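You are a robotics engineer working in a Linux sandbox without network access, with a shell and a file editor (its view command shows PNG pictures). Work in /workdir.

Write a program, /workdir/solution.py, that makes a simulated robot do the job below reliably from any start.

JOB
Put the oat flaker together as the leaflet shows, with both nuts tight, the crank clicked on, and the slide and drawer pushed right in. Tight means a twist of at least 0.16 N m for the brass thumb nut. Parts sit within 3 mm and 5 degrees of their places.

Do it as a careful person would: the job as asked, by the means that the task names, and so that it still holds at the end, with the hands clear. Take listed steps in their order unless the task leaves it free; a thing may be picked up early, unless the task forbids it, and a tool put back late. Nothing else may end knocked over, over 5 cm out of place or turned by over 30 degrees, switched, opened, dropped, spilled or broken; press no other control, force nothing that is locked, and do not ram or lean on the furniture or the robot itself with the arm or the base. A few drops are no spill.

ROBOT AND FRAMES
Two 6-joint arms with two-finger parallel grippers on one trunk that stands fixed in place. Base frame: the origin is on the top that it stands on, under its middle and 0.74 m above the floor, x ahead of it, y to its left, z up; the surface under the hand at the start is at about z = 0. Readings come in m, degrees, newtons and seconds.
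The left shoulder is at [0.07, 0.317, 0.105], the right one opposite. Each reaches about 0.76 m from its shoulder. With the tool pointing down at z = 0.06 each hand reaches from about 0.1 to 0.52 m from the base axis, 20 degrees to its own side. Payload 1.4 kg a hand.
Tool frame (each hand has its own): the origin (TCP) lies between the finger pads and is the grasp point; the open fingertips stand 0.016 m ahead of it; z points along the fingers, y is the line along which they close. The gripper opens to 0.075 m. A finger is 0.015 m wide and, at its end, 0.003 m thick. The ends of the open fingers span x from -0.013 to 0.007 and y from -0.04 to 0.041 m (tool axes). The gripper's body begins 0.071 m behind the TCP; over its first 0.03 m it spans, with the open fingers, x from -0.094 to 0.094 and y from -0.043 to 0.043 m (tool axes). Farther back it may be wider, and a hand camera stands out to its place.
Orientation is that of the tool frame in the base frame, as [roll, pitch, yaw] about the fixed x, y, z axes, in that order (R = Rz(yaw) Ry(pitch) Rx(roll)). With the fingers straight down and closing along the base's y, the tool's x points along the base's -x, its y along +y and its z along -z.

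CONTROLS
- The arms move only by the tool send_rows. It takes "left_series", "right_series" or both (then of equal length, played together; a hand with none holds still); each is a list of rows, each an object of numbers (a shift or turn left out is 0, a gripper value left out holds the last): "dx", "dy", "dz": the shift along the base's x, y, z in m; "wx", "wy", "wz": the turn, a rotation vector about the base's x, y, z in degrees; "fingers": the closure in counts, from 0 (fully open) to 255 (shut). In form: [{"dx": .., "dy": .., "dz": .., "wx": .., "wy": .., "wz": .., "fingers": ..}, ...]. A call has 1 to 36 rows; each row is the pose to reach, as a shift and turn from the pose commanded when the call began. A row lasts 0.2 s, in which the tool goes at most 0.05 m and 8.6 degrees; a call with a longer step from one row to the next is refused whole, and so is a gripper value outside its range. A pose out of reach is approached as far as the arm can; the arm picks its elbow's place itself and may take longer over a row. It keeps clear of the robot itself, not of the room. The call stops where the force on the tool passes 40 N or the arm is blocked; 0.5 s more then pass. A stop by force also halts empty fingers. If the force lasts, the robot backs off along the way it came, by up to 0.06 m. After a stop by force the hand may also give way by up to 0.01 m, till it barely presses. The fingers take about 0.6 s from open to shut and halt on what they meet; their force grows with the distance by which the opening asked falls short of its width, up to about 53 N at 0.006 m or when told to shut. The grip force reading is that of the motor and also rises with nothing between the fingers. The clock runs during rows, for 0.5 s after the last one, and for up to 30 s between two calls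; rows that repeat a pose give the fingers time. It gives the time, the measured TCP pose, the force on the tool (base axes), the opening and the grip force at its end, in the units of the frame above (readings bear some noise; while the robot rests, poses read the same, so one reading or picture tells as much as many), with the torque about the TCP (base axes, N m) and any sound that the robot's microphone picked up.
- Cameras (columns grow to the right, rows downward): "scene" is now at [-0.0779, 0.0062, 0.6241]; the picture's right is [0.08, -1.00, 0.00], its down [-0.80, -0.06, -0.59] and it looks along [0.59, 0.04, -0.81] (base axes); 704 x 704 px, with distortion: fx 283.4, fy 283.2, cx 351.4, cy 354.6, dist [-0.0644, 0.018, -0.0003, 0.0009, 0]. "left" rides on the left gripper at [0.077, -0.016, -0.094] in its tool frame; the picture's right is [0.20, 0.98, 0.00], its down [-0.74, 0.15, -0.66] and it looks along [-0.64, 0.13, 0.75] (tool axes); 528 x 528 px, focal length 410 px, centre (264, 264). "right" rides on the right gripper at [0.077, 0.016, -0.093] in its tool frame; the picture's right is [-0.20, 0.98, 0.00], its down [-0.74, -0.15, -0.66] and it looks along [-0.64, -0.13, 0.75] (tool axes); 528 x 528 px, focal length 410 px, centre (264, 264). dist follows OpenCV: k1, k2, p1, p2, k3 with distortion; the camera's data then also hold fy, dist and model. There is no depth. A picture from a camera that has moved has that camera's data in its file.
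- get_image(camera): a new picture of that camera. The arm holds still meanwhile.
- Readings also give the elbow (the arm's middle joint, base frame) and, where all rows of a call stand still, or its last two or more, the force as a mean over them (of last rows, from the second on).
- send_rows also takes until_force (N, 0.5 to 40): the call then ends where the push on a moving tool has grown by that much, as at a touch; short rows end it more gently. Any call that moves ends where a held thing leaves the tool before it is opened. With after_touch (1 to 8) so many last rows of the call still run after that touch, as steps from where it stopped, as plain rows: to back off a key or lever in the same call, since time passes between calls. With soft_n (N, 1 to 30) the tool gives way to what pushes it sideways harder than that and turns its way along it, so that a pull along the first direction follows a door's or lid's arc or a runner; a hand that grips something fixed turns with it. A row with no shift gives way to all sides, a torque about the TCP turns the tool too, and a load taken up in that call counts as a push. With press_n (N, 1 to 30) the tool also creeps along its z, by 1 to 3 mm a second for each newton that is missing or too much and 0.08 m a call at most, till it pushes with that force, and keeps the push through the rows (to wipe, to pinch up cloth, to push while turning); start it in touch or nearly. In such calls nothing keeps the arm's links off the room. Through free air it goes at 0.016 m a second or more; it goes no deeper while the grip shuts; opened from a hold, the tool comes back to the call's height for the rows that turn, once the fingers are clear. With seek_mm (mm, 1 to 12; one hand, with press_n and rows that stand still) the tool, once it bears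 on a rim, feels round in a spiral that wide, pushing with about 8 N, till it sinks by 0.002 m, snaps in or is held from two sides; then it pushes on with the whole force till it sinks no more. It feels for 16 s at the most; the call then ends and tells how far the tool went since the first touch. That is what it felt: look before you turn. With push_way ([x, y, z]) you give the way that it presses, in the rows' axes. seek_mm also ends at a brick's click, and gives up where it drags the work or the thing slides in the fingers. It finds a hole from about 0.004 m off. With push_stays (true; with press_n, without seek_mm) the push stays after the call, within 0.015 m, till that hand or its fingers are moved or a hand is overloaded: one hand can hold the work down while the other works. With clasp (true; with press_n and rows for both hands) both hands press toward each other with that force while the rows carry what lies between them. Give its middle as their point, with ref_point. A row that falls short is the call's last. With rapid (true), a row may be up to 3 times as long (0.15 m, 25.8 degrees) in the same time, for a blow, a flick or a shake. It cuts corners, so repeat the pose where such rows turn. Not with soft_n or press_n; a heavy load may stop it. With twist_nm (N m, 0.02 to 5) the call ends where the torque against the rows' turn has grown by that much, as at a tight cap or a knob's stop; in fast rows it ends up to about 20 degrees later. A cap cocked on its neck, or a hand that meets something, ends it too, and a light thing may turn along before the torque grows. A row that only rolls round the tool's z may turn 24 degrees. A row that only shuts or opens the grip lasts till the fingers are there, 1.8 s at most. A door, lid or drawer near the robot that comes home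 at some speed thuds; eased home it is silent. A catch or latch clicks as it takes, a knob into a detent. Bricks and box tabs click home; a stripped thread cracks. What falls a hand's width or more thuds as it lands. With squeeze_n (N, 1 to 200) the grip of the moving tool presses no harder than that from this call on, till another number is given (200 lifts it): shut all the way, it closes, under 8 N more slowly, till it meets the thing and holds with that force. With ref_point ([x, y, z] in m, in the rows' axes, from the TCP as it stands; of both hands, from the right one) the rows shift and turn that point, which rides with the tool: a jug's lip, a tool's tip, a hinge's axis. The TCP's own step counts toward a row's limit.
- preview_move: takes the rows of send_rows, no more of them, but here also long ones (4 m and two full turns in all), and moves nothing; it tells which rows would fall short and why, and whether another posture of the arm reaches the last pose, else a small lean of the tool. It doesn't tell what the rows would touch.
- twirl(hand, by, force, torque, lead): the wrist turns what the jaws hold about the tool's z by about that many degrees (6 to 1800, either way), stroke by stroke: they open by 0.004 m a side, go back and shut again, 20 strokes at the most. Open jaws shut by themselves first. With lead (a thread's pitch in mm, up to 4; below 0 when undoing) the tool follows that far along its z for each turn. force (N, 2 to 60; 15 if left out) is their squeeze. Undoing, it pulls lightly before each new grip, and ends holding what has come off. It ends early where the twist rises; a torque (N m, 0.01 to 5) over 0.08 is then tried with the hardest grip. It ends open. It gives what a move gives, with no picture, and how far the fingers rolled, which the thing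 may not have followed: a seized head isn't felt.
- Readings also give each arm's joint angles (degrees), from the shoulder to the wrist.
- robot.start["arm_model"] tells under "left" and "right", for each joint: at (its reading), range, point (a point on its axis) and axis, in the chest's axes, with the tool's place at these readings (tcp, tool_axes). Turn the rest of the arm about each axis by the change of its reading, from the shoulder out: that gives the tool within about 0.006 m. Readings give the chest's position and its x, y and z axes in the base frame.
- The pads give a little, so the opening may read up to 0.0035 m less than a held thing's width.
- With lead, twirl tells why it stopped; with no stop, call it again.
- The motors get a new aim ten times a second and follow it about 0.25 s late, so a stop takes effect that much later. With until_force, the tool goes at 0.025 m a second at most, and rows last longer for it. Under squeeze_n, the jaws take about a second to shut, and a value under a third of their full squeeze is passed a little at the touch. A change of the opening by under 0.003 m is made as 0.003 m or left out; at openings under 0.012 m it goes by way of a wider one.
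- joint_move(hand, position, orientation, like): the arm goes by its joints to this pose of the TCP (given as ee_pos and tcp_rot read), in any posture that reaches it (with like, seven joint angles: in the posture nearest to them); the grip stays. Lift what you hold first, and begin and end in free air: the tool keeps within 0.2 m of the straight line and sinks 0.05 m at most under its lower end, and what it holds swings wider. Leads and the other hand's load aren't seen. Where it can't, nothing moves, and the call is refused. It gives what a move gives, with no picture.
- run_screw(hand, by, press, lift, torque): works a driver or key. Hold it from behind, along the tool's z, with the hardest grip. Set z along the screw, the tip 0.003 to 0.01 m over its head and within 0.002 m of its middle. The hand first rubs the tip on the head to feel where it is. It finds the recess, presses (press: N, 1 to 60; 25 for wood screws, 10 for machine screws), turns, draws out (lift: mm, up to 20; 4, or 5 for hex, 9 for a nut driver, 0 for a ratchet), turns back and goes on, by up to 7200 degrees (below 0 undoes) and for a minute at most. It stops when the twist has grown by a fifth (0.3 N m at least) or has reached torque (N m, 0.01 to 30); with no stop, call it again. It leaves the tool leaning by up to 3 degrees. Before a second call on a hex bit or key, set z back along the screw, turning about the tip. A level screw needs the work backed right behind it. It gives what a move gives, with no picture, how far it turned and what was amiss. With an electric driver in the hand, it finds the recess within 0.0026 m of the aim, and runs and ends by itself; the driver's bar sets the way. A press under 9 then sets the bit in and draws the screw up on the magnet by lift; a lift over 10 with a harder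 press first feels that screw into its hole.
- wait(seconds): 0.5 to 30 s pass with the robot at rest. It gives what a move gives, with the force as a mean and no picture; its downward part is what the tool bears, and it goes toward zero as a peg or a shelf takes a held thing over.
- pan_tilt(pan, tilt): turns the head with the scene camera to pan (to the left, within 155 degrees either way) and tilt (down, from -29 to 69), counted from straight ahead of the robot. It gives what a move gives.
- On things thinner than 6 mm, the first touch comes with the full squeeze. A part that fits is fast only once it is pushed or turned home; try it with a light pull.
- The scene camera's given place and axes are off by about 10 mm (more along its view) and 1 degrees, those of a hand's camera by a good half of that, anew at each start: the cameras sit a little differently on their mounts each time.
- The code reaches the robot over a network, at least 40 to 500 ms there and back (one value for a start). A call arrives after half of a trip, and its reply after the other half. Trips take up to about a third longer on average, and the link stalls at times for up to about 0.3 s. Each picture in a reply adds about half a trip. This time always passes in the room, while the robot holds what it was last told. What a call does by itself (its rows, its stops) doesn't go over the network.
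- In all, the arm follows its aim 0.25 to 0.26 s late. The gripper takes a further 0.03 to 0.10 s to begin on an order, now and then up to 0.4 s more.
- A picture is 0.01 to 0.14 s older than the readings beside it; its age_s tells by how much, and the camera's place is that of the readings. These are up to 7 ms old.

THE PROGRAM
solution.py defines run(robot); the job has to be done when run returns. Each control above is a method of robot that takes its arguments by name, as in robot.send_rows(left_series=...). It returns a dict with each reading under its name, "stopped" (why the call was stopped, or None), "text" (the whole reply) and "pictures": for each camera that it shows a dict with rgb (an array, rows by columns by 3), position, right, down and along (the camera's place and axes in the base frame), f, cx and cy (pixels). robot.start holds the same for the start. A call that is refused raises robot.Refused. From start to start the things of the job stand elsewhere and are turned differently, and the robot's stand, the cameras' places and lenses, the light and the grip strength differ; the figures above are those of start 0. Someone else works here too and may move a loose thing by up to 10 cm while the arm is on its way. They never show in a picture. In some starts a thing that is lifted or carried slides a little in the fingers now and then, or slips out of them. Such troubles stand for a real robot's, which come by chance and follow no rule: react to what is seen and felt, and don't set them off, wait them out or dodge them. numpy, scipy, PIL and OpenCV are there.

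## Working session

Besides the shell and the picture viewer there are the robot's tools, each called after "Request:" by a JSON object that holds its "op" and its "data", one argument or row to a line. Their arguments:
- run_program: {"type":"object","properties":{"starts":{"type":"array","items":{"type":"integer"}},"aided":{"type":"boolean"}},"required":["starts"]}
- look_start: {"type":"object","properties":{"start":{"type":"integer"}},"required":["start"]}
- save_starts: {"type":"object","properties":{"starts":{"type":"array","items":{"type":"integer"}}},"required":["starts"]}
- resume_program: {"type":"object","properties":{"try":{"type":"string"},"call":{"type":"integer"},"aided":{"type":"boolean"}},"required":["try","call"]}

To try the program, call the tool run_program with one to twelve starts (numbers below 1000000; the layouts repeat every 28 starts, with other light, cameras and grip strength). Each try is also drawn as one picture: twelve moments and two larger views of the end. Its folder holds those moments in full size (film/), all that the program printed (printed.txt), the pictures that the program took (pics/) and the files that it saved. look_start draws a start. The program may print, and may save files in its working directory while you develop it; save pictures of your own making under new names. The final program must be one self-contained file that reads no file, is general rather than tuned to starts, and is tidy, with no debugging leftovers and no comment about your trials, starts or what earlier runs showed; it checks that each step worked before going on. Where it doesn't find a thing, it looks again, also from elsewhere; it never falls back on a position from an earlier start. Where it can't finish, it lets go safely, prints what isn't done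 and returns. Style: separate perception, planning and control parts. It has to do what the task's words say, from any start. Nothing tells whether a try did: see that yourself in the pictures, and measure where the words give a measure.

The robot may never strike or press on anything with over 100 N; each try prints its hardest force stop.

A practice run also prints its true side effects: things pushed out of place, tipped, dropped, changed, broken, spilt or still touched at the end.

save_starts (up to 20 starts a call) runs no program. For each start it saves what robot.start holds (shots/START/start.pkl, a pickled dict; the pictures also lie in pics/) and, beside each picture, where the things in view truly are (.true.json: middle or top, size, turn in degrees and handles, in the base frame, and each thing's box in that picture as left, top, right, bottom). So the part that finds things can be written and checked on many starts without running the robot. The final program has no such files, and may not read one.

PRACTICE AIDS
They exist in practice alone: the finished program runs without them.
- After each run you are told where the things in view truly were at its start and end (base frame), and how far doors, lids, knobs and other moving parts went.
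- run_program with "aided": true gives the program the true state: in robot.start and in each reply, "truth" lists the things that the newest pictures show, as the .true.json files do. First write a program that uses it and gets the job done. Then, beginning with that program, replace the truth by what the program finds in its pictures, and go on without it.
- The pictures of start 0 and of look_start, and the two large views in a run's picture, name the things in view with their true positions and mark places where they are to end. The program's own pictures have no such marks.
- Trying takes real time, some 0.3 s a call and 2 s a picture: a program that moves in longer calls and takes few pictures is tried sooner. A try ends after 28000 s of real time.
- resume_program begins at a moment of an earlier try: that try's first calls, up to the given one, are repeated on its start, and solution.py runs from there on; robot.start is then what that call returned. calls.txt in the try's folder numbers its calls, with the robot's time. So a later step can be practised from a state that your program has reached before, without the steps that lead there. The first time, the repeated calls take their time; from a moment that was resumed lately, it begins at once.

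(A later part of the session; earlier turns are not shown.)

```bash
cd /workdir; cat src/i_control.py src/j_skills.py
```

```text
# =====================================================================================
# Control: one arm, with its friction and its errors made up for
# =====================================================================================


class Trouble(Exception):
    """A step has failed; it may be worth trying again."""


class Barred(Trouble):
    """An arm has no way to a pose, and has not moved."""


class Arm:
    """Poses here are where the tool truly is, as far as the cameras have shown."""

    FRICTION = np.array([0.23, 0.34, 0.45, 0.41, 0.33, 0.28])
    BACKLASH = np.array([0.13, 0.02, 0.0, 0.0, 0.0, 0.02])
    STIFFNESS = np.array([80, 80, 80, 10, 10, 10.0])
    FULL_OPENING = 0.075

    def __init__(self, robot, side):
        self.robot, self.side = robot, side
        self.nominal = Kinematics(robot.start["arm_model"][side])
        self.kin = Kinematics(self.nominal.description, Kinematics.USUAL_ERRORS)
        self.heading, self.trend, self.correction = np.zeros((3, 6))
        self.weight, self.centre, self.refused, self.snapped = 0.0, np.zeros(3), [], False
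        self.note(robot.start)
        self.nominal_camera = self.camera = inverse(self.read_pose) @ camera_pose(robot.start["pictures"][side])
        self.command, self.aim, self.trail, self.adrift = self.read_pose, self.joints, self.joints[None], np.inf

    def note(self, reply):
        rotation = Rotation.from_euler("xyz", reply[self.side + "_tcp_rot"], degrees=True).as_matrix()
        self.read_pose = pose(reply[self.side + "_ee_pos"], rotation)
        self.force = np.array(reply[self.side + "_ft_force"])
        self.torque = np.array(reply[self.side + "_wrist_torque"])
        self.opening, self.reply = reply[self.side + "_width"], reply
        self.snapped |= "snap" in str(reply.get("heard"))

    @property
    def joints(self):
        return self.nominal.solve(self.read_pose)[0][0] - self.BACKLASH * self.trend

    @property
    def pose(self):
        return displaced(self.kin.tool_pose(self.joints), self.correction)

    @property
    def goal(self):
        """The pose that the arm was last sent to."""
        return displaced(self.kin.tool_pose(self.aim), self.correction)

    @property
    def twist(self):
        """The torque that holds back the tool's roll: the mean of its reading and of what the joint's lag tells."""
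        lag = np.radians(self.aim[5] - self.joints[5]) * self.trend[5]
        return (self.STIFFNESS[5] * lag + abs(self.torque @ self.read_pose[:3, 2])) / 2

    def spheres(self, opening=None):
        opening = self.opening if opening is None else min(opening, self.FULL_OPENING)
        return hand_spheres(int(round(opening / MM)), int(self.nominal_camera[1, 3] / MM))

    def penalties(self, tools):
        """What it costs for each of some poses that the tool has met with trouble at or near it."""
        costs = np.zeros(len(tools))
        for T, penalty in self.refused:
            costs[(np.abs(tools - T)[:, :3] * [4, 4, 4, 22]).max(axis=(1, 2)) < 1] += penalty
        return costs

    def joints_for(self, poses):
        joints, slack = self.kin.solve([displaced(T, -self.correction) for T in poses])
        if slack.min() < -5:
            raise Trouble("the %s arm cannot reach" % self.side)
        return np.clip(joints, self.kin.low + 0.5, self.kin.high - 0.5)

    def bracing(self, joints, force, point):
        """By how much the joints' commands must lead for a point of the tool to push with a force."""
        places = self.kin.chain(joints + np.vstack([np.zeros(6), 0.01 * np.eye(6)]))[0] @ np.r_[point, 1]
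        levers = (places[1:, :3] - places[0, :3]) / np.radians(0.01)
        return np.degrees(levers @ force / self.STIFFNESS)

    def _commands(self, joints, leads):
        """The poses to send, and for each the row of joints that it belongs to."""
        ahead = []
        for q, lead in zip(joints, leads):
            self.heading, self.trend = np.clip(np.array([self.heading, self.trend]) + (q - self.aim) / 0.12, -1, 1)
            self.aim = q
            ahead.append(q + self.FRICTION * self.heading + lead)
        commands = [(self.command, 0)]
        for k, T in enumerate(self.nominal.chain(ahead)[0]):
            commands += [(step, k) for step in between(commands[-1][0], T, 0.049, 8.4)]
        return commands[1:]

    def _rows(self, poses):
        """Rows that lead through poses; their turns count on past half a turn."""
        steps = [np.zeros(6)]
        for T in poses:
            step = difference(self.command, T)
            steps.append(min(step, step - np.r_[0, 0, 0, 360 * unit(step[3:])], key=lambda each: norm(each - steps[-1])))
        return [dict(zip(("dx", "dy", "dz", "wx", "wy", "wz"), map(float, step))) for step in steps[1:]]

    def allows(self, joints):
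        """Whether the robot would go through rows of joints; it keeps the arms away from itself."""
        picked = np.unique(np.linspace(len(joints) - 1, 0, 36).astype(int))
        rows = self._rows(self.nominal.chain(joints[picked])[0])
        try:
            text = self.robot.preview_move(**{self.side + "_series": rows})["text"]
        except self.robot.Refused:
            return False
        if "fall short" in text: log("preview", len(joints), text[:5], text[text.find("("):][:100])  #D
        return "fall short" not in text

    def play(self, joints, opening=None, forces=None, point=(0, 0, 0), **options):
        """Leads the arm through rows of joints, pushing with the forces; gives the reason if it was stopped."""
        leads = np.zeros((len(joints), 6))
        if forces is not None:
            leads += [self.bracing(q, f, point) for q, f in zip(joints, np.broadcast_to(forces, (len(joints), 3)))]
        if self.weight:
            leads += [self.bracing(q, self.weight * Z, self.centre) for q in joints]
        grips = [{} if width is None else {"fingers": float(np.clip(255 * (1 - width / self.FULL_OPENING), 0, 255))}
                 for width in np.broadcast_to(opening, len(joints))]
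        commands = self._commands(joints, leads)
        for first in range(0, len(commands), 36):
            part = commands[first:first + 36]
            rows = [dict(row, **grips[k]) for row, (_, k) in zip(self._rows(T for T, _ in part), part)]
            stopped = self._send(rows, options)
            self.command, self.adrift = part[-1][0], self.adrift + 1
            if stopped:
                self.count_from_here()
                self.command, self.adrift = self.read_pose, np.inf
                return stopped
        return None

    def _send(self, rows, options):
        try:
            self.note(self.robot.send_rows(**{self.side + "_series": rows}, **options))
        except self.robot.Refused as refusal:
            return "refused (%s)" % refusal
        hindrance = next((key for key in self.reply if "out of reach" in key or "leant on" in key), None)
        if hindrance:
            self.refused.append((self.goal, np.inf))
        return self.reply["stopped"] or hindrance

    def count_from_here(self):
        """Has the next move made up for friction from where the joints are, not from where they were sent."""
        self.heading, self.aim = np.zeros(6), self.joints

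    def anchor(self):
        """In free air, names the commanded pose outright, since stops and long chains of shifts leave it in doubt."""
        if self.adrift < 8:
            return
        angles = Rotation.from_matrix(self.command[:3, :3]).as_euler("xyz", degrees=True)
        try:
            self.note(self.robot.joint_move(hand=self.side, position=self.command[:3, 3].tolist(),
                                            orientation=angles.tolist(), like=list(self.reply[self.side + "_joint angles"])))
            self.adrift = 0
        except self.robot.Refused:
            pass

    def through(self, poses, **options):
        return self.play(self.joints_for(poses), **options)

    def line(self, T, step=0.02, **options):
        return self.through(between(self.goal, T, step, 300 * step), **options)

    def fingers(self, opening, **options):
        return self.play([self.aim], opening, **options)

    def spread(self, opening):
        """Sets the empty fingers so far apart, unless they about are, or no opening is asked for."""
        if opening is not None and abs(self.opening - min(opening, self.FULL_OPENING)) > 0.0025:
            self.fingers(opening)

    def settle(self, T, **options):
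        """Moves straight to a pose, slowly at the end so that the joints do not overshoot."""
        self.count_from_here()
        step = difference(T, self.goal)
        length = max(norm(step[:3]), norm(step[3:]) / 400, 1e-6)
        left = [d for d in (0.0, 0.002, 0.005, 0.01, 0.018, *np.arange(0.03, length, 0.02)) if d < length]
        return self.through([displaced(T, step * d / length) for d in left[::-1]], **options)
# =====================================================================================
# Control: travelling and looking
# =====================================================================================


ASIDE, BEHIND = (85, -5, 85, 60, 90, 0), (135, 20, 60, 80, 90, 0)


class Motion:
    """Takes the arms through free air."""

    def __init__(self, robot):
        self.robot = robot
        self.left, self.right = self.arms = Arm(robot, "left"), Arm(robot, "right")
        self.world = World(self.arms)
        self.margin, self.watcher, self.random = 0.04, None, np.random.default_rng(0)

    @staticmethod
    def must(stopped):
        if stopped:
            raise Trouble("an arm was stopped: " + stopped)

    def carried_spheres(self, arm, opening=None):
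        spheres, load = arm.spheres(opening), self.world.load(arm)
        spheres = spheres[(spheres[:, 3] > 0.0055) | (spheres[:, 2] > 0.012) | (np.abs(spheres[:, 2]) < 0.003)]
        if load is None:
            return spheres
        return np.vstack([spheres, np.c_[apply(load.grip, load.shape.spheres[:, :3]), load.shape.spheres[:, 3]]])

    def path(self, arm, joints, opening, caution):
        """Rows of joints that lead to the given ones with the fingers so far apart, or None."""
        space, spheres = Space(self.world, arm, caution=caution), self.carried_spheres(arm, opening)
        for margin in self.margin * np.array([1, 0.5, 0.25]):
            rows = PathPlanner(space, spheres, arm.aim, joints, margin, self.random).path()
            if rows is not None:
                return paced(arm.kin, rows, space.gaps(rows, spheres)[1].min(1))
        return None

    def travel_joints(self, arm, goals, opening=None):
        """Goes to the first of some rows of joints, provided that the arm can go on through the others.

        The fingers go to the opening before or after that, as there is room.
        """
        space, ends = Space(self.world, arm), np.array([arm.aim, goals[0]])
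        early, late = (space.room(ends, arm.spheres(each)) for each in (opening, None))
        underway = opening if min(early[0] - 0.004, early[1], 0.012) >= min(*late, 0.012) else None
        for caution in (0, 0.02, 0.04):
            rows = self.path(arm, goals[0], underway, caution)
            if rows is None:
                log("no path", arm.side, caution)  #D
                break
            if arm.allows(np.vstack([rows, goals])):
                arm.trail = np.vstack([arm.aim, rows])
                arm.spread(underway)
                self.must(arm.play(rows))
                arm.spread(opening)
                return arm.anchor()
        arm.refused += [(T, np.inf) for T in arm.kin.chain(goals)[0]]
        raise Barred("the %s arm has no way there" % arm.side)

    def travel(self, arm, T, opening=None, beyond=()):
        """Takes a hand to a pose; the other arm makes room, unless one of the two is to watch the other."""
        if self.watcher is None:
            self.park(self.world.other(arm))
        if norm(difference(arm.goal, T) * [1, 1, 1, 0.003, 0.003, 0.003]) > 0.12:
            arm.correction = np.zeros(6)
        self.travel_joints(arm, arm.joints_for([T, *beyond]), opening)

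    def park(self, arm, postures=(ASIDE, BEHIND)):
        """Folds an arm away into the first of the postures, unless it is in one of them."""
        postures = [np.array(posture, float) * [1 if arm is self.left else -1, 1, 1, 1, 1, 1] for posture in postures]
        if all(np.abs(arm.aim - joints).max() > 3 for joints in postures):
            arm.correction = np.zeros(6)
            try:
                self.travel_joints(arm, postures[:1])
            except Barred:
                self.retrace(arm)
                self.travel_joints(arm, postures[:1])

    def retrace(self, arm):
        """Takes an arm that is hemmed in back the way that it came, as far as that is still free."""
        rows = np.vstack([np.linspace(arm.aim, arm.trail[-1], 4), arm.trail[-2::-1]])
        gaps = Space(self.world, arm).gaps(rows, self.carried_spheres(arm))[1].min(1)
        free = np.argmin(np.r_[gaps > min(0.0, gaps[0] - 0.003), False])
        log("retrace", arm.side, len(rows), free, gaps * 1e3)  #D
        self.must(arm.play(rows[:free]))

    def rise(self):
        """Draws both hands up and back from where they begin, before anything is known of the table."""
        for arm in self.arms:
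            arm.play(np.linspace(arm.aim, np.r_[arm.aim[0], ASIDE[1:]], 12)[1:], Arm.FULL_OPENING)
            self.park(arm, [BEHIND])

    def nearer_arms(self, point):
        return sorted(self.arms, key=lambda arm: norm(arm.kin.mount[:3, 3] - point))


class Looking(Motion):
    """Brings the cameras to bear on things."""

    def __init__(self, robot):
        super().__init__(robot)
        self.cameras = Cameras(robot, self.world)

    def look(self, arm, target, distance, elevation, azimuth=None, skip=()):
        """A picture of the target by a hand's camera, or None if that hand has no view of it."""
        opening = None if self.world.load(arm) else Arm.FULL_OPENING
        views = (viewpoints(self.world, arm, target, distance * farther, elevation, azimuth, self.margin, skip)
                 for farther in (1.0, 1.5))
        for T in next(filter(None, views), []):
            try:
                self.travel(arm, T, opening)
            except Trouble:
                continue
            return self.cameras.of_hand(arm)
        return None

    def overview(self, pan=0):
        for arm in self.arms:
            self.park(arm, [BEHIND])
        return self.cameras.of_head(pan)

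    def take_stock(self, pan):
        """Finds out anew what stands where; gives the picture that shows the most of it."""
        picture = self.overview(pan)
        self.world.forget()
        Stocktaking(self.world, picture).find_all()
        for side in BOTH:
            if any(map(self.world.missing, SET_OUT)):
                Stocktaking(self.world, self.overview(pan + 25 * side)).find_all()
        self.world.things.append(obstacle(shift(self.world.table[1, 0]), (40, 100), (-900, 900), (0, 900)))
        return picture

    def survey(self):
        """Finds the frame, learns from it how the arms and the cameras differ from their readings, and takes stock."""
        self.rise()
        for pan in (0, 12, -12):
            self.world.frame = None
            picture = self.take_stock(pan)
            self.world.frame = next(iter(self.world.named("frame")), None)
            if self.world.frame and self.calibrate():
                self.cameras.align_head(picture)
                return self.take_stock(pan)
        raise Trouble("the frame cannot be made out")

    def calibrate(self):
        """Looks at the frame from several sides with each hand, to learn where the hands truly are; tells if it could."""
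        calibration, frame = Calibration(self.world), self.world.frame
        for arm, side in zip(self.arms, BOTH):
            self.margin, mounted = 0.045, 0.0
            for distance, elevation, azimuth in ((0.26, 35, 45), (0.2, 25, 80), (0.2, 55, 120), (0.2, 15, 15),
                                                 (0.3, 55, 70), (0.17, 25, 45), (0.2, 50, 0)):
                picture = self.look(arm, apply(frame.place, [0, 0, 0.09]), distance, elevation, -side * azimuth, [frame])
                if picture is None:
                    continue
                if mounted < 0.85:
                    mounted, arm.camera = max((mounted, arm.camera), camera_on_hand(arm, picture), key=lambda p: p[0])
                    picture = self.cameras.of_hand(arm)
                spreads = np.array([0.008] * 3 + [2.5] * 3)
                support, T = find_anyhow(picture, FRAME, inverse(picture.pose) @ frame.place, spreads, 90)
                if support > 0.55:
                    calibration.add(arm, T)
                    self.margin = 0.035
            if len(calibration.sightings[arm]) < 3:
                return False
        self.margin = 0.02
        return True

    def locate(self, thing, reach=0.03, most=180):
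        """Looks at a loose thing from nearby, and fixes its pose and those of its neighbours."""
        for arm in self.nearer_arms(thing.middle):
            picture = self.look(arm, thing.middle, 0.14 + 1.5 * thing.shape.radius, 50, skip=[thing])
            found = picture and find_on_table(self.world, picture, thing, reach + 0.015 * thing.tumbled, most)
            if found: show(found, "locate " + thing.kind.name)  #D
            if found and found.support[thing] > (0.42 if thing.kind.name in STANDS else 0.5) and found.count[thing] > 60:
                found.accept()
                thing.tumbled = False
                self.refresh_near(picture, thing)
                if thing.kind.name != "hopper" or thing.askew or self.find_slot(thing, picture):
                    return
        self.world.lose(thing)
        raise Trouble("the %s is not where it lay" % thing.kind.name)

    def find_slot(self, hopper, picture):
        """Settles at which end the hopper has its slot; but for that it looks the same both ways round."""
        views = [(arm, end) for arm in self.nearer_arms(hopper.middle) for end in BOTH]
        views.sort(key=lambda view: view[1] * hopper.place[:3, 0] @ unit(hopper.middle - view[0].kin.mount[:3, 3]))
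        while True:
            for end in BOTH * (picture is not None):
                darkness = slot_darkness(self.world, picture, hopper, end)
                log("slot", end, darkness)  #D
                if darkness is not None and not 0.1 < darkness < 0.25:
                    if (darkness > 0.1) == (end > 0):
                        hopper.place = hopper.place @ turn(Z, 180)
                    return True
            if not views:
                return False
            arm, end = views.pop(0)
            slot = apply(hopper.place, [0.048 * end, 0, 0.022])
            picture = self.look(arm, slot, 0.2, 30, yaw_of(hopper.place) + 90 * (1 + end))
            if picture is not None:
                find_again(self.world, picture, hopper).accept()

    def refresh_near(self, picture, thing):
        for other in self.world.things:
            if self.world.is_loose(other) and 0 < norm(other.middle - thing.middle) < other.shape.radius + 0.15:
                found = Adjustment(self.world, [picture], {other: ON_TABLE}, reaches=(24, 10, 5, 3, 2, 2))
                if found.support[other] > 0.55 and found.count[other] > 40 and norm(found.moved(other)) < 0.025:
                    other.place = found.poses[other]

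    def search(self, kind, last_seen=None):
        """Looks for a missing thing: where it was last seen, from the head, and behind what stands tall."""
        count = len(self.world.named(kind.name))

        def found_in(picture):
            if picture is not None:
                least = 0.9 if kind.shape.radius < 0.04 else 0.8
                Stocktaking(self.world, picture).find([kind], kind.name not in STANDS, least)
            return len(self.world.named(kind.name)) > count

        def found_near(spot):
            return any(found_in(self.look(arm, spot * [1, 1, 0] + 0.02 * Z, 0.28, 65)) for arm in self.nearer_arms(spot))

        picture = self.overview()
        if found_in(picture) or last_seen is not None and found_near(last_seen):
            return True
        tall = [thing for thing in self.world.things if thing.kind.name in KINDS and 0.04 < thing.top < 0.26]
        tops = [thing.middle * [1, 1, 0] + Z * thing.top for thing in sorted(tall, key=lambda each: -each.top)]
        return any(found_near(picture.on_table(picture.project(apply(inverse(picture.pose), top)))) for top in tops)

    def sight(self, thing, *anchors):
        """Fixes where a held thing is in the hand, and where the hand is against the anchors."""
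        pictures = [self.cameras.of_hand(arm) for arm in (thing.holder, self.watcher) if arm]
        seen = find_in_hand(self.world, pictures, thing, anchors)
        show(seen, "sight")  #D
        return seen.support[thing]

    def look_at_seat(self, arm, seat, point, farther=1.0):
        """A picture of a point at a seat, from the side of the flaker that the arm is on; or None."""
        distance, elevation, azimuth = seat.view or (0.17, 35, 55)
        azimuth = yaw_of(self.world.frame.place) + (azimuth if arm is self.right else -azimuth)
        near = [thing for thing in self.world.things if thing.distance(point[None])[0] < 0.025]
        picture = self.look(arm, point, farther * distance, elevation, azimuth, near)
        if picture is not None:
            align(self.world, picture, seat.base)
        return picture

    def watch(self, thing, seat):
        """Has the free hand look on as a held part goes into its seat, from where it is not in the way."""
        arm, self.watcher = thing.holder, self.world.other(thing.holder)
        tools = [place @ inverse(thing.grip) for place in (*map(seat.at, seat.entry), seat.place)]
        rows = arm.joints_for(tools + [seat.backed_off(tools[-1])])
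        for farther in (1.0, 1.3, 1.6):
            if self.look_at_seat(self.watcher, seat, seat.mouth - 0.005 * seat.inward, farther) and arm.allows(rows):
                return
        self.watcher = None
        self.park(self.world.other(arm))

    def inspect(self, thing, seat, arms=(), out=0.0):
        """Tells whether a part sits well, as seen by these arms from where they are or else from the side."""
        def views():
            if arms:
                yield [self.cameras.of_hand(arm) for arm in arms]
            self.watcher = None
            for arm in self.nearer_arms(thing.middle):
                yield list(filter(None, [self.look_at_seat(arm, seat, thing.middle)]))

        seen = False
        for pictures in filter(None, views()):
            found = find_in_seat(self.world, pictures, thing, seat)
            show(found, "inspect")  #D
            if found.support[thing] > 0.5 and found.count[thing] > 25 and found.support[seat.base] > 0.3:
                seen = found.accept()
                log("error", thing.kind.name, difference(seat.home, thing.place) * U)  #D
                if seat.holds(thing, out):
                    return True
        if not seen:
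            self.world.lose(thing)
            raise Trouble("the %s is not in its place" % thing.kind.name)
        return False

    def steady(self, arm, *anchors):
        """Fixes where an empty hand is against the anchors."""
        align(self.world, self.cameras.of_hand(arm), *anchors)
```

```bash
cd /workdir; cat src/k_handling.py src/m_job.py
```

```text
# =====================================================================================
# Control: picking up, putting down and putting in
# =====================================================================================


class Handling(Looking):
    """What the two arms can do with one part at a time."""

    def approach(self, thing, plan):
        """Plans till a hand may hover over a thing for the first of the moves; gives those moves, or None."""
        for _ in range(15):
            moves = plan()
            if moves is None:
                break
            arm, grasp, stop = moves[0][:3]
            log("moves", thing.kind.name, thing.middle * 1e3, [(m.arm.side, m.grasp, (m.target.place @ thing.kind.grasps[m.grasp])[:3, 2], m.target.place[:2, 3] * 1e3) for m in moves])  #D
            tool = thing.pose @ thing.kind.grasps[grasp]
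            try:
                self.travel(arm, stop.backed_off(tool), thing.kind.widths[grasp] + 2 * stop.gap, [tool])
            except Barred:
                continue
            return moves
        return None

    def pick(self, thing, move):
        """Takes up the thing on the table that a hand hovers over, by a last look unless it is hidden from there."""
        found = find_again(self.world, self.cameras.of_hand(move.arm), thing)
        show(found, "before grasp")  #D
        if found.count[thing] > 20:
            if found.support[thing] < 0.4:
                move.arm.refused.append((thing.pose @ thing.kind.grasps[move.grasp], 1.0))
                raise Trouble("the %s is no longer where it lay" % thing.kind.name)
            found.accept()
        self.take(thing, move, move.source.way)

    def retake(self, thing, seat):
        """Takes a part out of its seat again."""
        moves = self.approach(thing, lambda: plan_retaking(self.world, thing, seat))
        if moves is None:
            raise Trouble("no hand can get at the %s" % thing.kind.name)
        self.steady(moves[0].arm, seat.base, thing)
        self.take(thing, moves[0], (seat.out(thing.pose) - seat.out(seat.route[0])) * seat.inward)

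    def take(self, thing, move, away):
        arm, kind = move.arm, thing.kind
        grasp, width = kind.grasps[move.grasp], kind.widths[move.grasp]
        if arm.settle(thing.pose @ grasp) or norm(difference(arm.pose, thing.pose @ grasp)[:3]) > 0.006:
            arm.refused.append((thing.pose @ grasp, 4.0))
            arm.line(move.source.backed_off(thing.pose @ grasp))
            raise Trouble("the hand cannot get at the %s" % kind.name)
        arm.fingers(0, squeeze_n=50)
        miss = difference(np.eye(4), inverse(arm.pose) @ thing.pose @ grasp)
        log("closed", arm.opening * 1e3, width * 1e3, miss * U, arm.force)  #D
        if not -0.004 < arm.opening - width < 0.003:
            arm.refused.append((thing.pose @ grasp, 2.0))
            self.withdraw(arm, move.source)
            raise Trouble("the fingers missed the %s" % kind.name)
        thing.holder, thing.grasp, thing.width, arm.snapped = arm, move.grasp, arm.opening, False
        thing.grip = thing.grasped = displaced(np.eye(4), miss * [1, 0, 1, 0, 1, 0]) @ inverse(grasp)
        arm.weight, arm.centre = WEIGHTS[kind.name], apply(thing.grip, thing.shape.middle)
        self.lead(thing, between(thing.pose, pose(away) @ thing.pose, 0.012))
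        self.sight(thing)

    def withdraw(self, arm, stop):
        arm.weight = 0.0
        arm.fingers(arm.opening + 2 * stop.gap + 0.001)
        arm.line(stop.backed_off(arm.goal))

    def let_go(self, thing, stop):
        arm, thing.place, thing.holder = thing.holder, thing.pose, None
        self.withdraw(arm, stop)

    def carry(self, thing, stop):
        """Takes a held thing to where the route to a stop begins."""
        tools = [place @ inverse(thing.grip) for place in (*stop.route, stop.place)]
        self.travel(thing.holder, tools[0], beyond=tools[1:])

    def put_down(self, thing, stop):
        arm = thing.holder
        self.carry(thing, stop)
        arm.line(lifted(stop.place, -0.002) @ inverse(thing.grip), step=0.01)
        self.let_go(thing, stop)
        thing.place = stop.place
        thing.tumbled = all(stop.place[2, :3] @ lying[2, :3] < 0.99 for lying in thing.kind.lying)

    def fetch(self, thing, seats):
        """Takes a loose thing in a grasp that suits one of the seats; gives that seat.

        A hopper is stood up first, since only then can its front be told from its back.
        """
        for _ in range(7):
            self.locate(thing)
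            targets = [] if thing.kind.name == "hopper" and thing.askew else seats
            moves = self.approach(thing, lambda: plan_moves(self.world, thing, targets))
            if moves is None:
                if not any(self.remove(other, thing.middle) for other in blockers(self.world, thing, targets)):
                    self.shove(thing)
                continue
            self.pick(thing, moves[0])
            if moves[0].target in seats:
                return moves[0].target
            self.put_down(thing, moves[0].target)
        raise Trouble("the %s does not come to lie as needed" % thing.kind.name)

    def remove(self, thing, point):
        """Moves a loose thing well away from a point; tells whether that could be done."""
        self.locate(thing)
        moves = self.approach(thing, lambda: plan_removal(self.world, thing, point))
        if moves:
            self.pick(thing, moves[0])
            self.put_down(thing, moves[0].target)
        return bool(moves)

    def shove(self, thing):
        """Pushes a thing that no hand can take along the table, with shut fingertips."""
        for start, stroke in [] if thing.kind.name in STOOD else shoves(self.world, thing):
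            for arm, tool in pushing_poses(self.world, thing, start, stroke, 0.035 * Z, 125):
                try:
                    self.travel(arm, lifted(tool, 0.035), 0.0, [tool, pose(stroke) @ tool])
                except Barred:
                    continue
                log("shove", thing.kind.name, thing.middle * 1e3, stroke * 1e3, arm.side, tool[:3, 2])  #D
                self.steady(arm, thing)
                stopped = arm.settle(tool) or arm.line(pose(stroke) @ tool, 0.006)
                arm.line(pose(0.035 * Z - 0.008 * unit(stroke)) @ arm.goal)
                thing.place, thing.tumbled = pose(stroke - 0.01 * unit(stroke)) @ thing.place, True
                return self.must(stopped)
        raise Trouble("no hand can take the %s" % thing.kind.name)

    def lead(self, thing, places, seat=None, pushes=0.0):
        """Leads a held thing through poses, pushing it into the seat with so many newtons."""
        arm, tools = thing.holder, [place @ inverse(thing.grip) for place in places]
        if seat is None:
            return self.must(arm.through(tools))
        arm.count_from_here()
        point = apply(thing.grip @ inverse(seat.home), seat.edge)
        return self.must(arm.through(tools, forces=np.outer(pushes, seat.inward), point=point))

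    def hover(self, thing, seat, misses):
        """Brings a held part over the mouth of its seat and gives the poses that lead in from there.

        They make up for a part of what the arm has missed by, and stray the more the more tries have failed.
        """
        stray = np.cross(seat.inward, self.random.normal(0, min(len(misses), 6) * 0.0003, 3))
        places = [pose(stray) @ seat.at(row) for row in seat.entry]
        thing.holder.settle(places[0] @ inverse(thing.grip))
        self.sight(thing, seat.base)
        miss = np.clip(difference(places[0], thing.pose)[:3], -0.004, 0.004)
        misses.append(miss - seat.inward * (miss @ seat.inward))
        log("hover", difference(places[0], thing.pose) * U, stray * 1e3)  #D
        return [pose(-0.5 * np.mean(misses, 0)) @ place for place in places[1:]]

    def enter(self, thing, seat):
        """Gets a held part started in its seat, trying again where it stays on the rim."""
        misses = []
        self.carry(thing, seat)
        for attempt in range(8):
            if attempt == (0 if seat.view else 2):
                self.watch(thing, seat)
            if attempt == 0:
                self.sight(thing, seat.base)
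            places = self.hover(thing, seat, misses)
            self.lead(thing, places + places[-1:], seat, np.r_[np.zeros(len(places) - 2), 0.5, 1, 1] * seat.push)
            short = seat.out(thing.pose) - seat.out(seat.route[-1])
            log("entered", attempt, "short %.1f" % (short * 1e3), difference(seat.route[-1], thing.pose) * U, thing.holder.force)  #D
            if short < seat.lag:
                return
            clear = pose(-0.006 * seat.inward) @ thing.pose
            self.lead(thing, [clear] + between(clear, seat.route[0], 0.004, 4))
        raise Trouble("the %s does not go in" % thing.kind.name)

    def sink(self, thing, seat):
        """Takes a part that has entered its seat as far as the hand goes along, rocking it where it sticks."""
        goal = seat.out(seat.place)
        self.lead(thing, between(seat.out_by(seat.out(thing.pose)), seat.out_by(goal - 0.002), 0.005))
        for rocking in (1.5, 3, 3, 4, 4, 4):
            log("sunk", rocking, "short %.1f" % ((seat.out(thing.pose) - goal) * 1e3), difference(seat.place, thing.pose) * U, thing.holder.force)  #D
            if seat.out(thing.pose) < 1.2 * goal + 0.0012:
                break
            deeper = seat.out_by(max(goal - 0.002, seat.out(thing.pose) - 0.008))
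            rocked = [displaced(deeper, np.r_[0, 0, 0, sign * rocking * axis]) for axis in seat.axes.T for sign in BOTH]
            self.lead(thing, rocked + between(deeper, seat.out_by(max(goal - 0.002, seat.out(deeper) - 0.005)), 0.005))
        self.lead(thing, [seat.out_by(seat.out(thing.pose))])
        if seat.out(thing.pose) > 1.2 * goal + 0.005:
            raise Trouble("the %s sticks" % thing.kind.name)

    def draw_out(self, thing, seat):
        """Takes a held part back to where it is clear of its seat."""
        length = seat.out(seat.route[0]) - seat.out(thing.pose)
        if length > 0 and seat.distance(thing) < seat.depth + 0.03:
            self.lead(thing, between(thing.pose, pose(-length * seat.inward) @ thing.pose, 0.008))

    def still_held(self):
        """After a failed step, strikes off what has slipped out of a hand; gives what has not, or None."""
        self.watcher = None
        for thing in filter(None, map(self.world.load, self.arms)):
            if not thing.dropped:
                return thing
            thing.holder.weight, thing.place, thing.holder = 0.0, thing.pose, None
            self.world.lose(thing)
        return None

    def find_lost(self):
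        while self.world.lost:
            thing = self.world.lost.pop()
            self.search(thing.kind, thing.middle)

    def set_aside(self, thing):
        """Puts a held thing down on the table; a guard, which would not stand there, goes back into its block."""
        if thing.kind.name == "guard":
            stops = [seat for block in self.world.named("guard block") for seat in block_seats(block)
                     if not self.world.taken(apply(seat.home, thing.shape.middle), thing)]
        else:
            stops = table_halts(self.world, thing, thing.kind.lying)
        for stop in stops_in_reach(self.world, thing, stops)[:8]:
            try:
                return self.put_down(thing, stop) if stop.mouth is None else self.put_back(thing, stop)
            except Barred:
                continue
        raise Trouble("there is no room to put the %s down" % thing.kind.name)

    def put_back(self, thing, seat):
        self.enter(thing, seat)
        self.sink(thing, seat)
        self.let_go(thing, seat)
        thing.place, self.watcher = seat.home, None

    def loose_parts(self, name):
        """The loose parts of a kind, the nearest to the frame first."""
        stand = KINDS.get(STOOD.get(name))
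        if stand and not self.world.named(STANDS[stand.name][0][0]) and (self.world.named(stand.name) or self.search(stand)):
            self.locate(self.world.named(stand.name)[0], 0.08, 60)
            self.world.unpack(self.world.named(stand.name)[0])
        if not self.world.loose(name) and not self.search(KINDS[name]):
            raise Trouble("no %s is to be found" % name)
        return sorted(self.world.loose(name), key=lambda thing: norm(thing.middle - self.world.frame.middle))
# =====================================================================================
# The job
# =====================================================================================


class Step:
    """One part to put in, and how far that has got."""

    def __init__(self, title, name, seats, *details):
        self.title, self.name, self.make_seats, self.details = title, name, seats, details
        self.part = self.seat = None
        self.snapped = self.done = False

    def seats(self, world):
        on_hopper = self.name in ("slide", "lid")
        return self.make_seats(world.named("hopper")[0] if on_hopper else world.frame, *self.details)


def leaflet():
    ends, sides = ((1, "back"), (-1, "front")), ((1, "left"), (-1, "right"))
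    steps = [Step("%s %s bush" % (a, b), "bush", bush_seats, end, side) for end, a in ends for side, b in sides]
    steps += [Step(name, name, roller_seats, end, name) for end, name in ((1, "short roller"), (-1, "long roller"))]
    steps += [Step(word + " guard", "guard", guard_seats, end) for end, word in ends]
    steps += [Step(word + " " + name, name, seats, side) for name, seats in (("clamp", clamp_seats), ("nut", nut_seats))
              for side, word in sides]
    last = {"crank": crank_seats, "hopper": hopper_seats, "slide": slide_seats, "drawer": drawer_seats, "lid": lid_seats}
    return steps + [Step(name, name, seats) for name, seats in last.items()]


class Job(Fastening):
    """Goes through the leaflet."""

    ATTEMPTS = 10
    HANDLES = {"slide": (-15.5, 0, 8), "drawer": (-30.1, 0, 29.8)}

    def __init__(self, robot):
        super().__init__(robot)
        self.steps = leaflet()

    def run(self):
        try:
            self.survey()
            for step in self.steps:
                self.persist(step)
        except Exception as trouble:
            print("Gave up: %s." % trouble)
            print("Not done: %s." % ", ".join(step.title for step in self.steps if not step.done))
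            log("GAVE UP", traceback.format_exc())  #D
        else:
            print("The flaker is put together.")
        self.stand_clear()
        log("END")  #D

    def persist(self, step):
        """Whatever goes wrong in a step, tries it again from what is then seen and felt."""
        for attempt in range(self.ATTEMPTS):
            if attempt % 4 == 0:
                self.left.refused, self.right.refused = [], []
            try:
                return self.carry_out(step, attempt)
            except Exception:
                log("TROUBLE", step.title, sys.exc_info()[1] if isinstance(sys.exc_info()[1], Trouble) else "BUG " + traceback.format_exc())  #D
                if attempt == self.ATTEMPTS - 1:
                    raise

    def carry_out(self, step, attempt):
        """Takes a step on from wherever earlier attempts have left it."""
        seats, held = step.seats(self.world), self.still_held()
        usable = held and held.kind.name == step.name and stops_in_reach(self.world, held, seats)
        if held and (not usable or attempt % 3 == 0 and step.name != "guard"):
            held = self.set_aside(held)
        self.find_lost()
        if held:
            self.put_in(step, held, usable[attempt % len(usable)])
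        elif step.part not in self.world.things:
            parts = self.loose_parts(step.name)
            thing = parts[attempt // 3 % len(parts)]
            self.clear_way(thing, seats)
            self.put_in(step, thing, self.fetch(thing, seats))
        elif not self.inspect(step.part, step.seat, out=step.seat.play):
            self.retake(step.part, step.seat)
            self.put_in(step, step.part, step.seat)
        self.make_fast(step)
        self.watcher, step.done = None, True

    def clear_way(self, thing, seats):
        """Moves the loose parts aside that lie where this one is to go."""
        places = [place for seat in seats for place in (seat.home, seat.route[0])]
        for other in in_the_way(self.world, thing.shape, places, thing):
            if not self.remove(other, places[1][:3, 3]):
                self.shove(other)

    def put_in(self, step, thing, seat):
        """Puts a held part into its seat, lets go and sees that it sits there."""
        arm, step.part, thing.fitted = thing.holder, None, False
        try:
            if step.name == "nut":
                self.start_thread(thing, seat)
            else:
                self.enter(thing, seat)
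                self.sink(thing, seat)
            if step.name == "crank":
                self.click_on(thing, seat)
        except Trouble:
            if not thing.dropped:
                self.draw_out(thing, seat)
                raise
            if seat.distance(thing) > seat.depth + 0.005:
                raise
        self.let_go(thing, seat)
        step.part, step.seat, step.snapped, thing.fitted = thing, seat, arm.snapped, True
        if not self.inspect(thing, seat, list(filter(None, (arm, self.watcher))), seat.play):
            raise Trouble("the %s sits badly" % step.name)
        self.watcher = None

    def make_fast(self, step):
        thing, seat = step.part, step.seat
        if step.name == "nut":
            thing.place = seat.out_by(seat.out(thing.place))
            self.screw_down(thing, seat)
        elif step.name == "crank" and not step.snapped:
            self.press_on(thing, seat)
        elif step.name in self.HANDLES:
            self.push_home(thing, seat, self.HANDLES[step.name])
        if step.name != "hopper":
            thing.place = seat.resting(thing.place)

    def stand_clear(self):
        """Leaves both hands empty and folded away."""
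        def empty_hands():
            held = self.still_held()
            if held:
                self.set_aside(held)

        for action in (empty_hands, lambda: self.park(self.left), lambda: self.park(self.right)):
            try:
                action()
            except Exception as trouble:
                print("Could not stand clear: %s." % trouble)


def run(robot):
    Job(robot).run()
```

```bash
cd /workdir; cat dev/guardprobe.py dev/guardfit.py; cat /tmp/g2.py; cat src/d_kinematics.py
```

```text
exec(open('/workdir/dev/harness.py').read())
def run(robot):
    s=DevJob(spy(robot)); s.rise(); n=start_number(); a=s.arms[n%2]; o=s.world.other(a); g=1 if a is s.left else -1
    s.park(o,[ASIDE]); a.play(np.linspace(a.aim,[-15*g,-5,85,60,90,0],30)); a.anchor()
    if n%4>1: a.fingers(0.03)
    rng=np.random.default_rng(n); K=a.nominal; home=a.aim.copy(); out=[]; t0=time.time(); sp=Space(s.world,a,alone=True)
    def probe(Q):
        try: text=robot.preview_move(**{a.side+'_series':a._rows(K.chain(Q)[0])})['text']
        except robot.Refused as e: return -1,str(e)
        m=re.search(r'\(row (\d+): ([^;]*);',text)
        return (int(m[1])-1,m[2]) if m else (None,text[:60])
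    while time.time()-t0<1500:
        p=np.array([rng.uniform(-.02,.24),rng.uniform(-.55,.55),rng.uniform(.01,.06) if rng.random()<.7 else rng.uniform(.06,.3)])
        tilt=np.degrees(np.arccos(rng.uniform(.3,1)))
        T=pose(p)@turn(Z,rng.uniform(0,360))@turn(Y,tilt)@FINGERS_DOWN@turn(Z,rng.uniform(0,360))
        q,sl=K.solve([T])
        if sl[0]<3 or not -.1<sp.guard_gap(T[None])[0]<.03: continue
        away=pose(rng.normal([.12,0,.1],[.05,.08,.05]))@T; q0,sl=K.solve([away])
        if sl[0]<3 or sp.guard_gap(away[None])[0]<.03: continue
        lead=np.linspace(home,q0[0],13)[1:]; Q=np.vstack([lead,np.linspace(q0[0],q[0],25)[1:]])
        k,why=probe(Q)
        if len(out)<3: log(k,why)
        if k is None: out.append(('ok',Q[-1],Q[-1]))
        elif k>12:
            F=np.vstack([lead,np.linspace(q0[0],Q[k-1],7)[1:],np.linspace(Q[k-1],Q[k],19)[1:]]); j,why2=probe(F)
            if j is not None and j>=18: out.append((why2,F[j-1],F[j]))
        if len(out)%50==0: pickle.dump((out,robot.start['arm_model'],a.side,o.joints),open('guard.pkl','wb'))
    pickle.dump((out,robot.start['arm_model'],a.side,o.joints),open('guard.pkl','wb')); print(collections.Counter(x[0] for x in out))
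exec(open('/workdir/dev/off.py').read())
D=[]
for run in ('061_start0','061_start3'):
    out,model,side,oj=pickle.load(open(f'/workdir/runs/{run}/guard.pkl','rb')); K=Kinematics(model[side]); KO=Kinematics(model['left' if side=='right' else 'right'])
    Q=np.array([(a+b)/2 for _,a,b in out]); T,L=K.chain(Q); why=np.array([0 if w=='ok' else 1 if 'body' in w else 2 for w,_,_ in out])
    D.append(dict(side=side,Q=Q,T=T,L=L,why=why,mount=K.mount[:3,3],omount=KO.mount[:3,3],OL=KO.chain(oj)[1][0]))
def seg(P,a,b):
    s=b-a; return np.linalg.norm(P-a-np.clip((P-a)@s/(s@s+1e-12),0,1)[...,None]*s,axis=-1)
if __name__=='__main__':
  for d in D:
    print(d['side'],d['mount'],d['omount'],d['OL'].round(3).tolist())
    P=placed_points(d['T'],Space.GUARDED)
    posts={'own':(d['mount'],d['mount']+.088*Z,0),'other':(d['omount'],d['omount']+.088*Z,0),'mast':(-.095*X,-.095*X+.7*Z,-.005),'trunk':(0*X,.072*Z,-.024),'upper':(d['OL'][0],d['OL'][1],-.015)}
    G=np.stack([seg(P,a,b)-Space.GUARDED[:,3]-r for a,b,r in posts.values()],1); g=G.min((1,2)); k=G.reshape(len(G),-1).argmin(1)
    for w in (1,2):
      for kk in range(15):
        m=(d['why']==w)&(k==kk)
        if m.sum()>10: print(w,list(posts)[kk//3],kk%3,m.sum(),(np.percentile(g[m],[2,16,50,84,98])*1e3).round())
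    print('ok',(np.percentile(g[d['why']==0],[0,1,5,20])*1e3).round())
__name__='x'; exec(open('/workdir/dev/guardfit.py').read())
d=D[int(sys.argv[1])]; N=int(sys.argv[2]); T=d['T']; why=d['why']; m=why<2; T=T[m]; why=why[m]
Ti=np.linalg.inv(T)
def posts(b):
    return [(d['mount']+[b[0],0,b[1]],d['mount']+[b[0],0,b[2]],0),(d['omount']+[b[0],0,b[1]],d['omount']+[b[0],0,b[2]],0),(np.array([b[3],0,b[4]]),np.array([b[3],0,.7]),b[5]),(np.array([b[6],0,b[7]]),np.array([b[8],0,b[9]]),b[10])]
def gaps(x):
    S=x[11:].reshape(-1,4); P=placed_points(T,S)
    return np.stack([seg(P,a,b)-S[:,3]-r for a,b,r in posts(x)],1).reshape(len(T),-1)
def res(x):
    g=gaps(x).min(1); return np.where(why==1,g,np.minimum(g,0))*1e3
rng=np.random.default_rng(0)
x=np.r_[0,0,.088,-.095,0,-.005,0,0,0,.072,-.024,Space.GUARDED.ravel()]
while True:
    x=least_squares(res,x,loss='soft_l1',f_scale=1.,max_nfev=25,x_scale=.01).x; r=res(x); n=(len(x)-11)//4
    print(n,'med %.2f p90 %.1f p99 %.1f'%tuple(np.percentile(np.abs(r[why==1]),[50,90,99])),flush=True)
    if n>=N: break
    best=None
    for _ in range(300):
        c=rng.uniform([-.11,-.08,-.22],[.12,.08,.03]); P=placed_points(T,c[None]); dd=np.min([seg(P,a,b)[:,0]-rr for a,b,rr in posts(x)],0)
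        rad=np.percentile(dd,1.); g=np.minimum(gaps(x).min(1)+.002,dd-rad); sc=np.abs(np.where(why==1,g,np.minimum(g,0))).sum()
        if best is None or sc<best[0]: best=(sc,np.r_[c,rad])
    x=np.r_[x,best[1]]
print((x[:11]*1e3).round(1)); k=gaps(x).argmin(1)[why==1]
for i,S in enumerate(x[11:].reshape(-1,4)): print((S*1e3).round(1),[int(((k%n==i)&(k//n==j)).sum()) for j in range(4)])
np.save('/tmp/gx%s.npy'%sys.argv[1],x)
# =====================================================================================
# Kinematics
# =====================================================================================


class Kinematics:
    """Closed-form model of one arm.  Joint rows are [base, shoulder, elbow, pitch, yaw, roll], as read.

    Its errors are the joints' offsets (6), the mount's and the tool's displacement (6 each) and the
    sag of three joints.  Without errors it is the model that the robot itself uses.
    """

    SHOULDER = np.array([0.02, 0.105])
    UPPER, FORE, FORE_BEND, WRIST = 0.264, float(np.hypot(0.245, 0.06)), 13.761, 0.074
    TCP_FROM_WRIST = np.array([0.044, 0.0, 0.1663])
    USUAL_ERRORS = np.r_[0, 0.2, 0.2, 0.7, 0, 0, np.zeros(4), -0.5, 0, -0.0004, 0, -0.0004, np.zeros(3), 1, 1, 1]
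    ERROR_SPREADS = np.r_[1.5, 0.6, 0.8, 1.3, 1.5, 1.8, [0.002] * 3, 0.4, 0.6, 0.01, [0.0012] * 3, [0.2] * 3, [0.3] * 3]

    def __init__(self, description, errors=np.zeros(21)):
        self.description, self.errors = description, errors
        self.mount = displaced(shift(*description["point"][0][:2]), errors[6:12])
        self.tool = shift(*self.TCP_FROM_WRIST) @ displaced(np.eye(4), errors[12:18])
        limits = np.array(description["range"], float)[[0, 1, 3, 4, 5, 6]]
        limits[[0, 5]] *= np.sign(description["axis"][0][2])
        self.low, self.high = limits.min(1), limits.max(1)
        self.low[4], self.high[4] = 15, 165

    def _misreading(self, q):
        a = np.radians(q)
        lean = a[:, 1:4].sum(1)
        slant = np.cos(lean) * np.cos(a[:, 4])
        sag = np.zeros_like(q)
        sag[:, 1] = self.errors[18] * (0.37 * np.sin(a[:, 1]) + 0.27 * np.sin(a[:, 1] + a[:, 2] - 0.24))
        sag[:, 3] = self.errors[19] * 0.64 * np.sin(lean)
        sag[:, 4] = -self.errors[20] * (0.25 * slant + 0.12 * np.tanh(10 * slant))
        return self.errors[:6] + sag

    def solve(self, poses):
        """Joint angles for tool poses, and how many degrees each solution is within the limits."""
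        T = inverse(self.mount) @ np.asarray(poses).reshape(-1, 4, 4) @ inverse(self.tool)
        tx, tz, wrist = T[:, :3, 0], T[:, :3, 2], T[:, :3, 3]
        azimuth = np.arctan2(wrist[:, 1], wrist[:, 0])
        out = np.stack([np.cos(azimuth), np.sin(azimuth), 0 * azimuth], 1)
        lean = np.arctan2((tz * out).sum(1), tz[:, 2]) % (2 * np.pi)
        r = np.hypot(wrist[:, 0], wrist[:, 1]) - self.WRIST * np.sin(lean) - self.SHOULDER[0]
        h = wrist[:, 2] - self.WRIST * np.cos(lean) - self.SHOULDER[1]
        cosine = (r * r + h * h - self.UPPER ** 2 - self.FORE ** 2) / (2 * self.UPPER * self.FORE)
        bend = np.arccos(np.clip(cosine, -1, 1))
        shoulder = np.arctan2(r, h) - np.arctan2(self.FORE * np.sin(bend), self.UPPER + self.FORE * np.cos(bend))
        hinge = out * np.cos(lean)[:, None] - Z * np.sin(lean)[:, None]
        yaw = np.arccos(np.clip((tz * np.cross(Z, out)).sum(1), -1, 1))
        roll = np.arctan2((np.cross(hinge, tx) * tz).sum(1), (hinge * tx).sum(1))
        true = np.degrees(np.stack([azimuth, shoulder, bend, lean - shoulder - bend, yaw, roll], 1))
        true += [0, 0, self.FORE_BEND, -self.FORE_BEND, 0, 0]
        q = true - self._misreading(true - self.errors[:6])
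        margin = np.minimum(q - self.low, self.high - q).min(1)
        return q, np.minimum(margin, (0.965 - cosine) * 100)

    def chain(self, joints):
        """Tool poses, and the shoulder, elbow, pitch joint and wrist points, for rows of joints."""
        q = np.asarray(joints, float).reshape(-1, 6)
        a = np.radians(q + self._misreading(q))
        out = np.stack([np.cos(a[:, 0]), np.sin(a[:, 0]), 0 * a[:, 0]], 1)

        def link(angle):
            return out * np.sin(angle)[:, None] + Z * np.cos(angle)[:, None]

        lean = a[:, 1:4].sum(1)
        shoulder = out * self.SHOULDER[0] + Z * self.SHOULDER[1]
        elbow = shoulder + self.UPPER * link(a[:, 1])
        pitch = elbow + self.FORE * link(a[:, 1] + a[:, 2] - np.radians(self.FORE_BEND))
        wrist = pitch + self.WRIST * link(lean)
        tz = link(lean) * np.sin(a[:, 4:5]) + np.cross(Z, out) * np.cos(a[:, 4:5])
        hinge = link(lean + np.pi / 2)
        tx = hinge * np.cos(a[:, 5:6]) + np.cross(tz, hinge) * np.sin(a[:, 5:6])
        T = np.tile(np.eye(4), (len(a), 1, 1))
        T[:, :3] = np.stack([tx, np.cross(tz, tx), tz, wrist], 2)
        return self.mount @ T @ self.tool, apply(self.mount, np.stack([shoulder, elbow, pitch, wrist], 1))

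    def tool_pose(self, joints):
        return self.chain(joints)[0][0]
```

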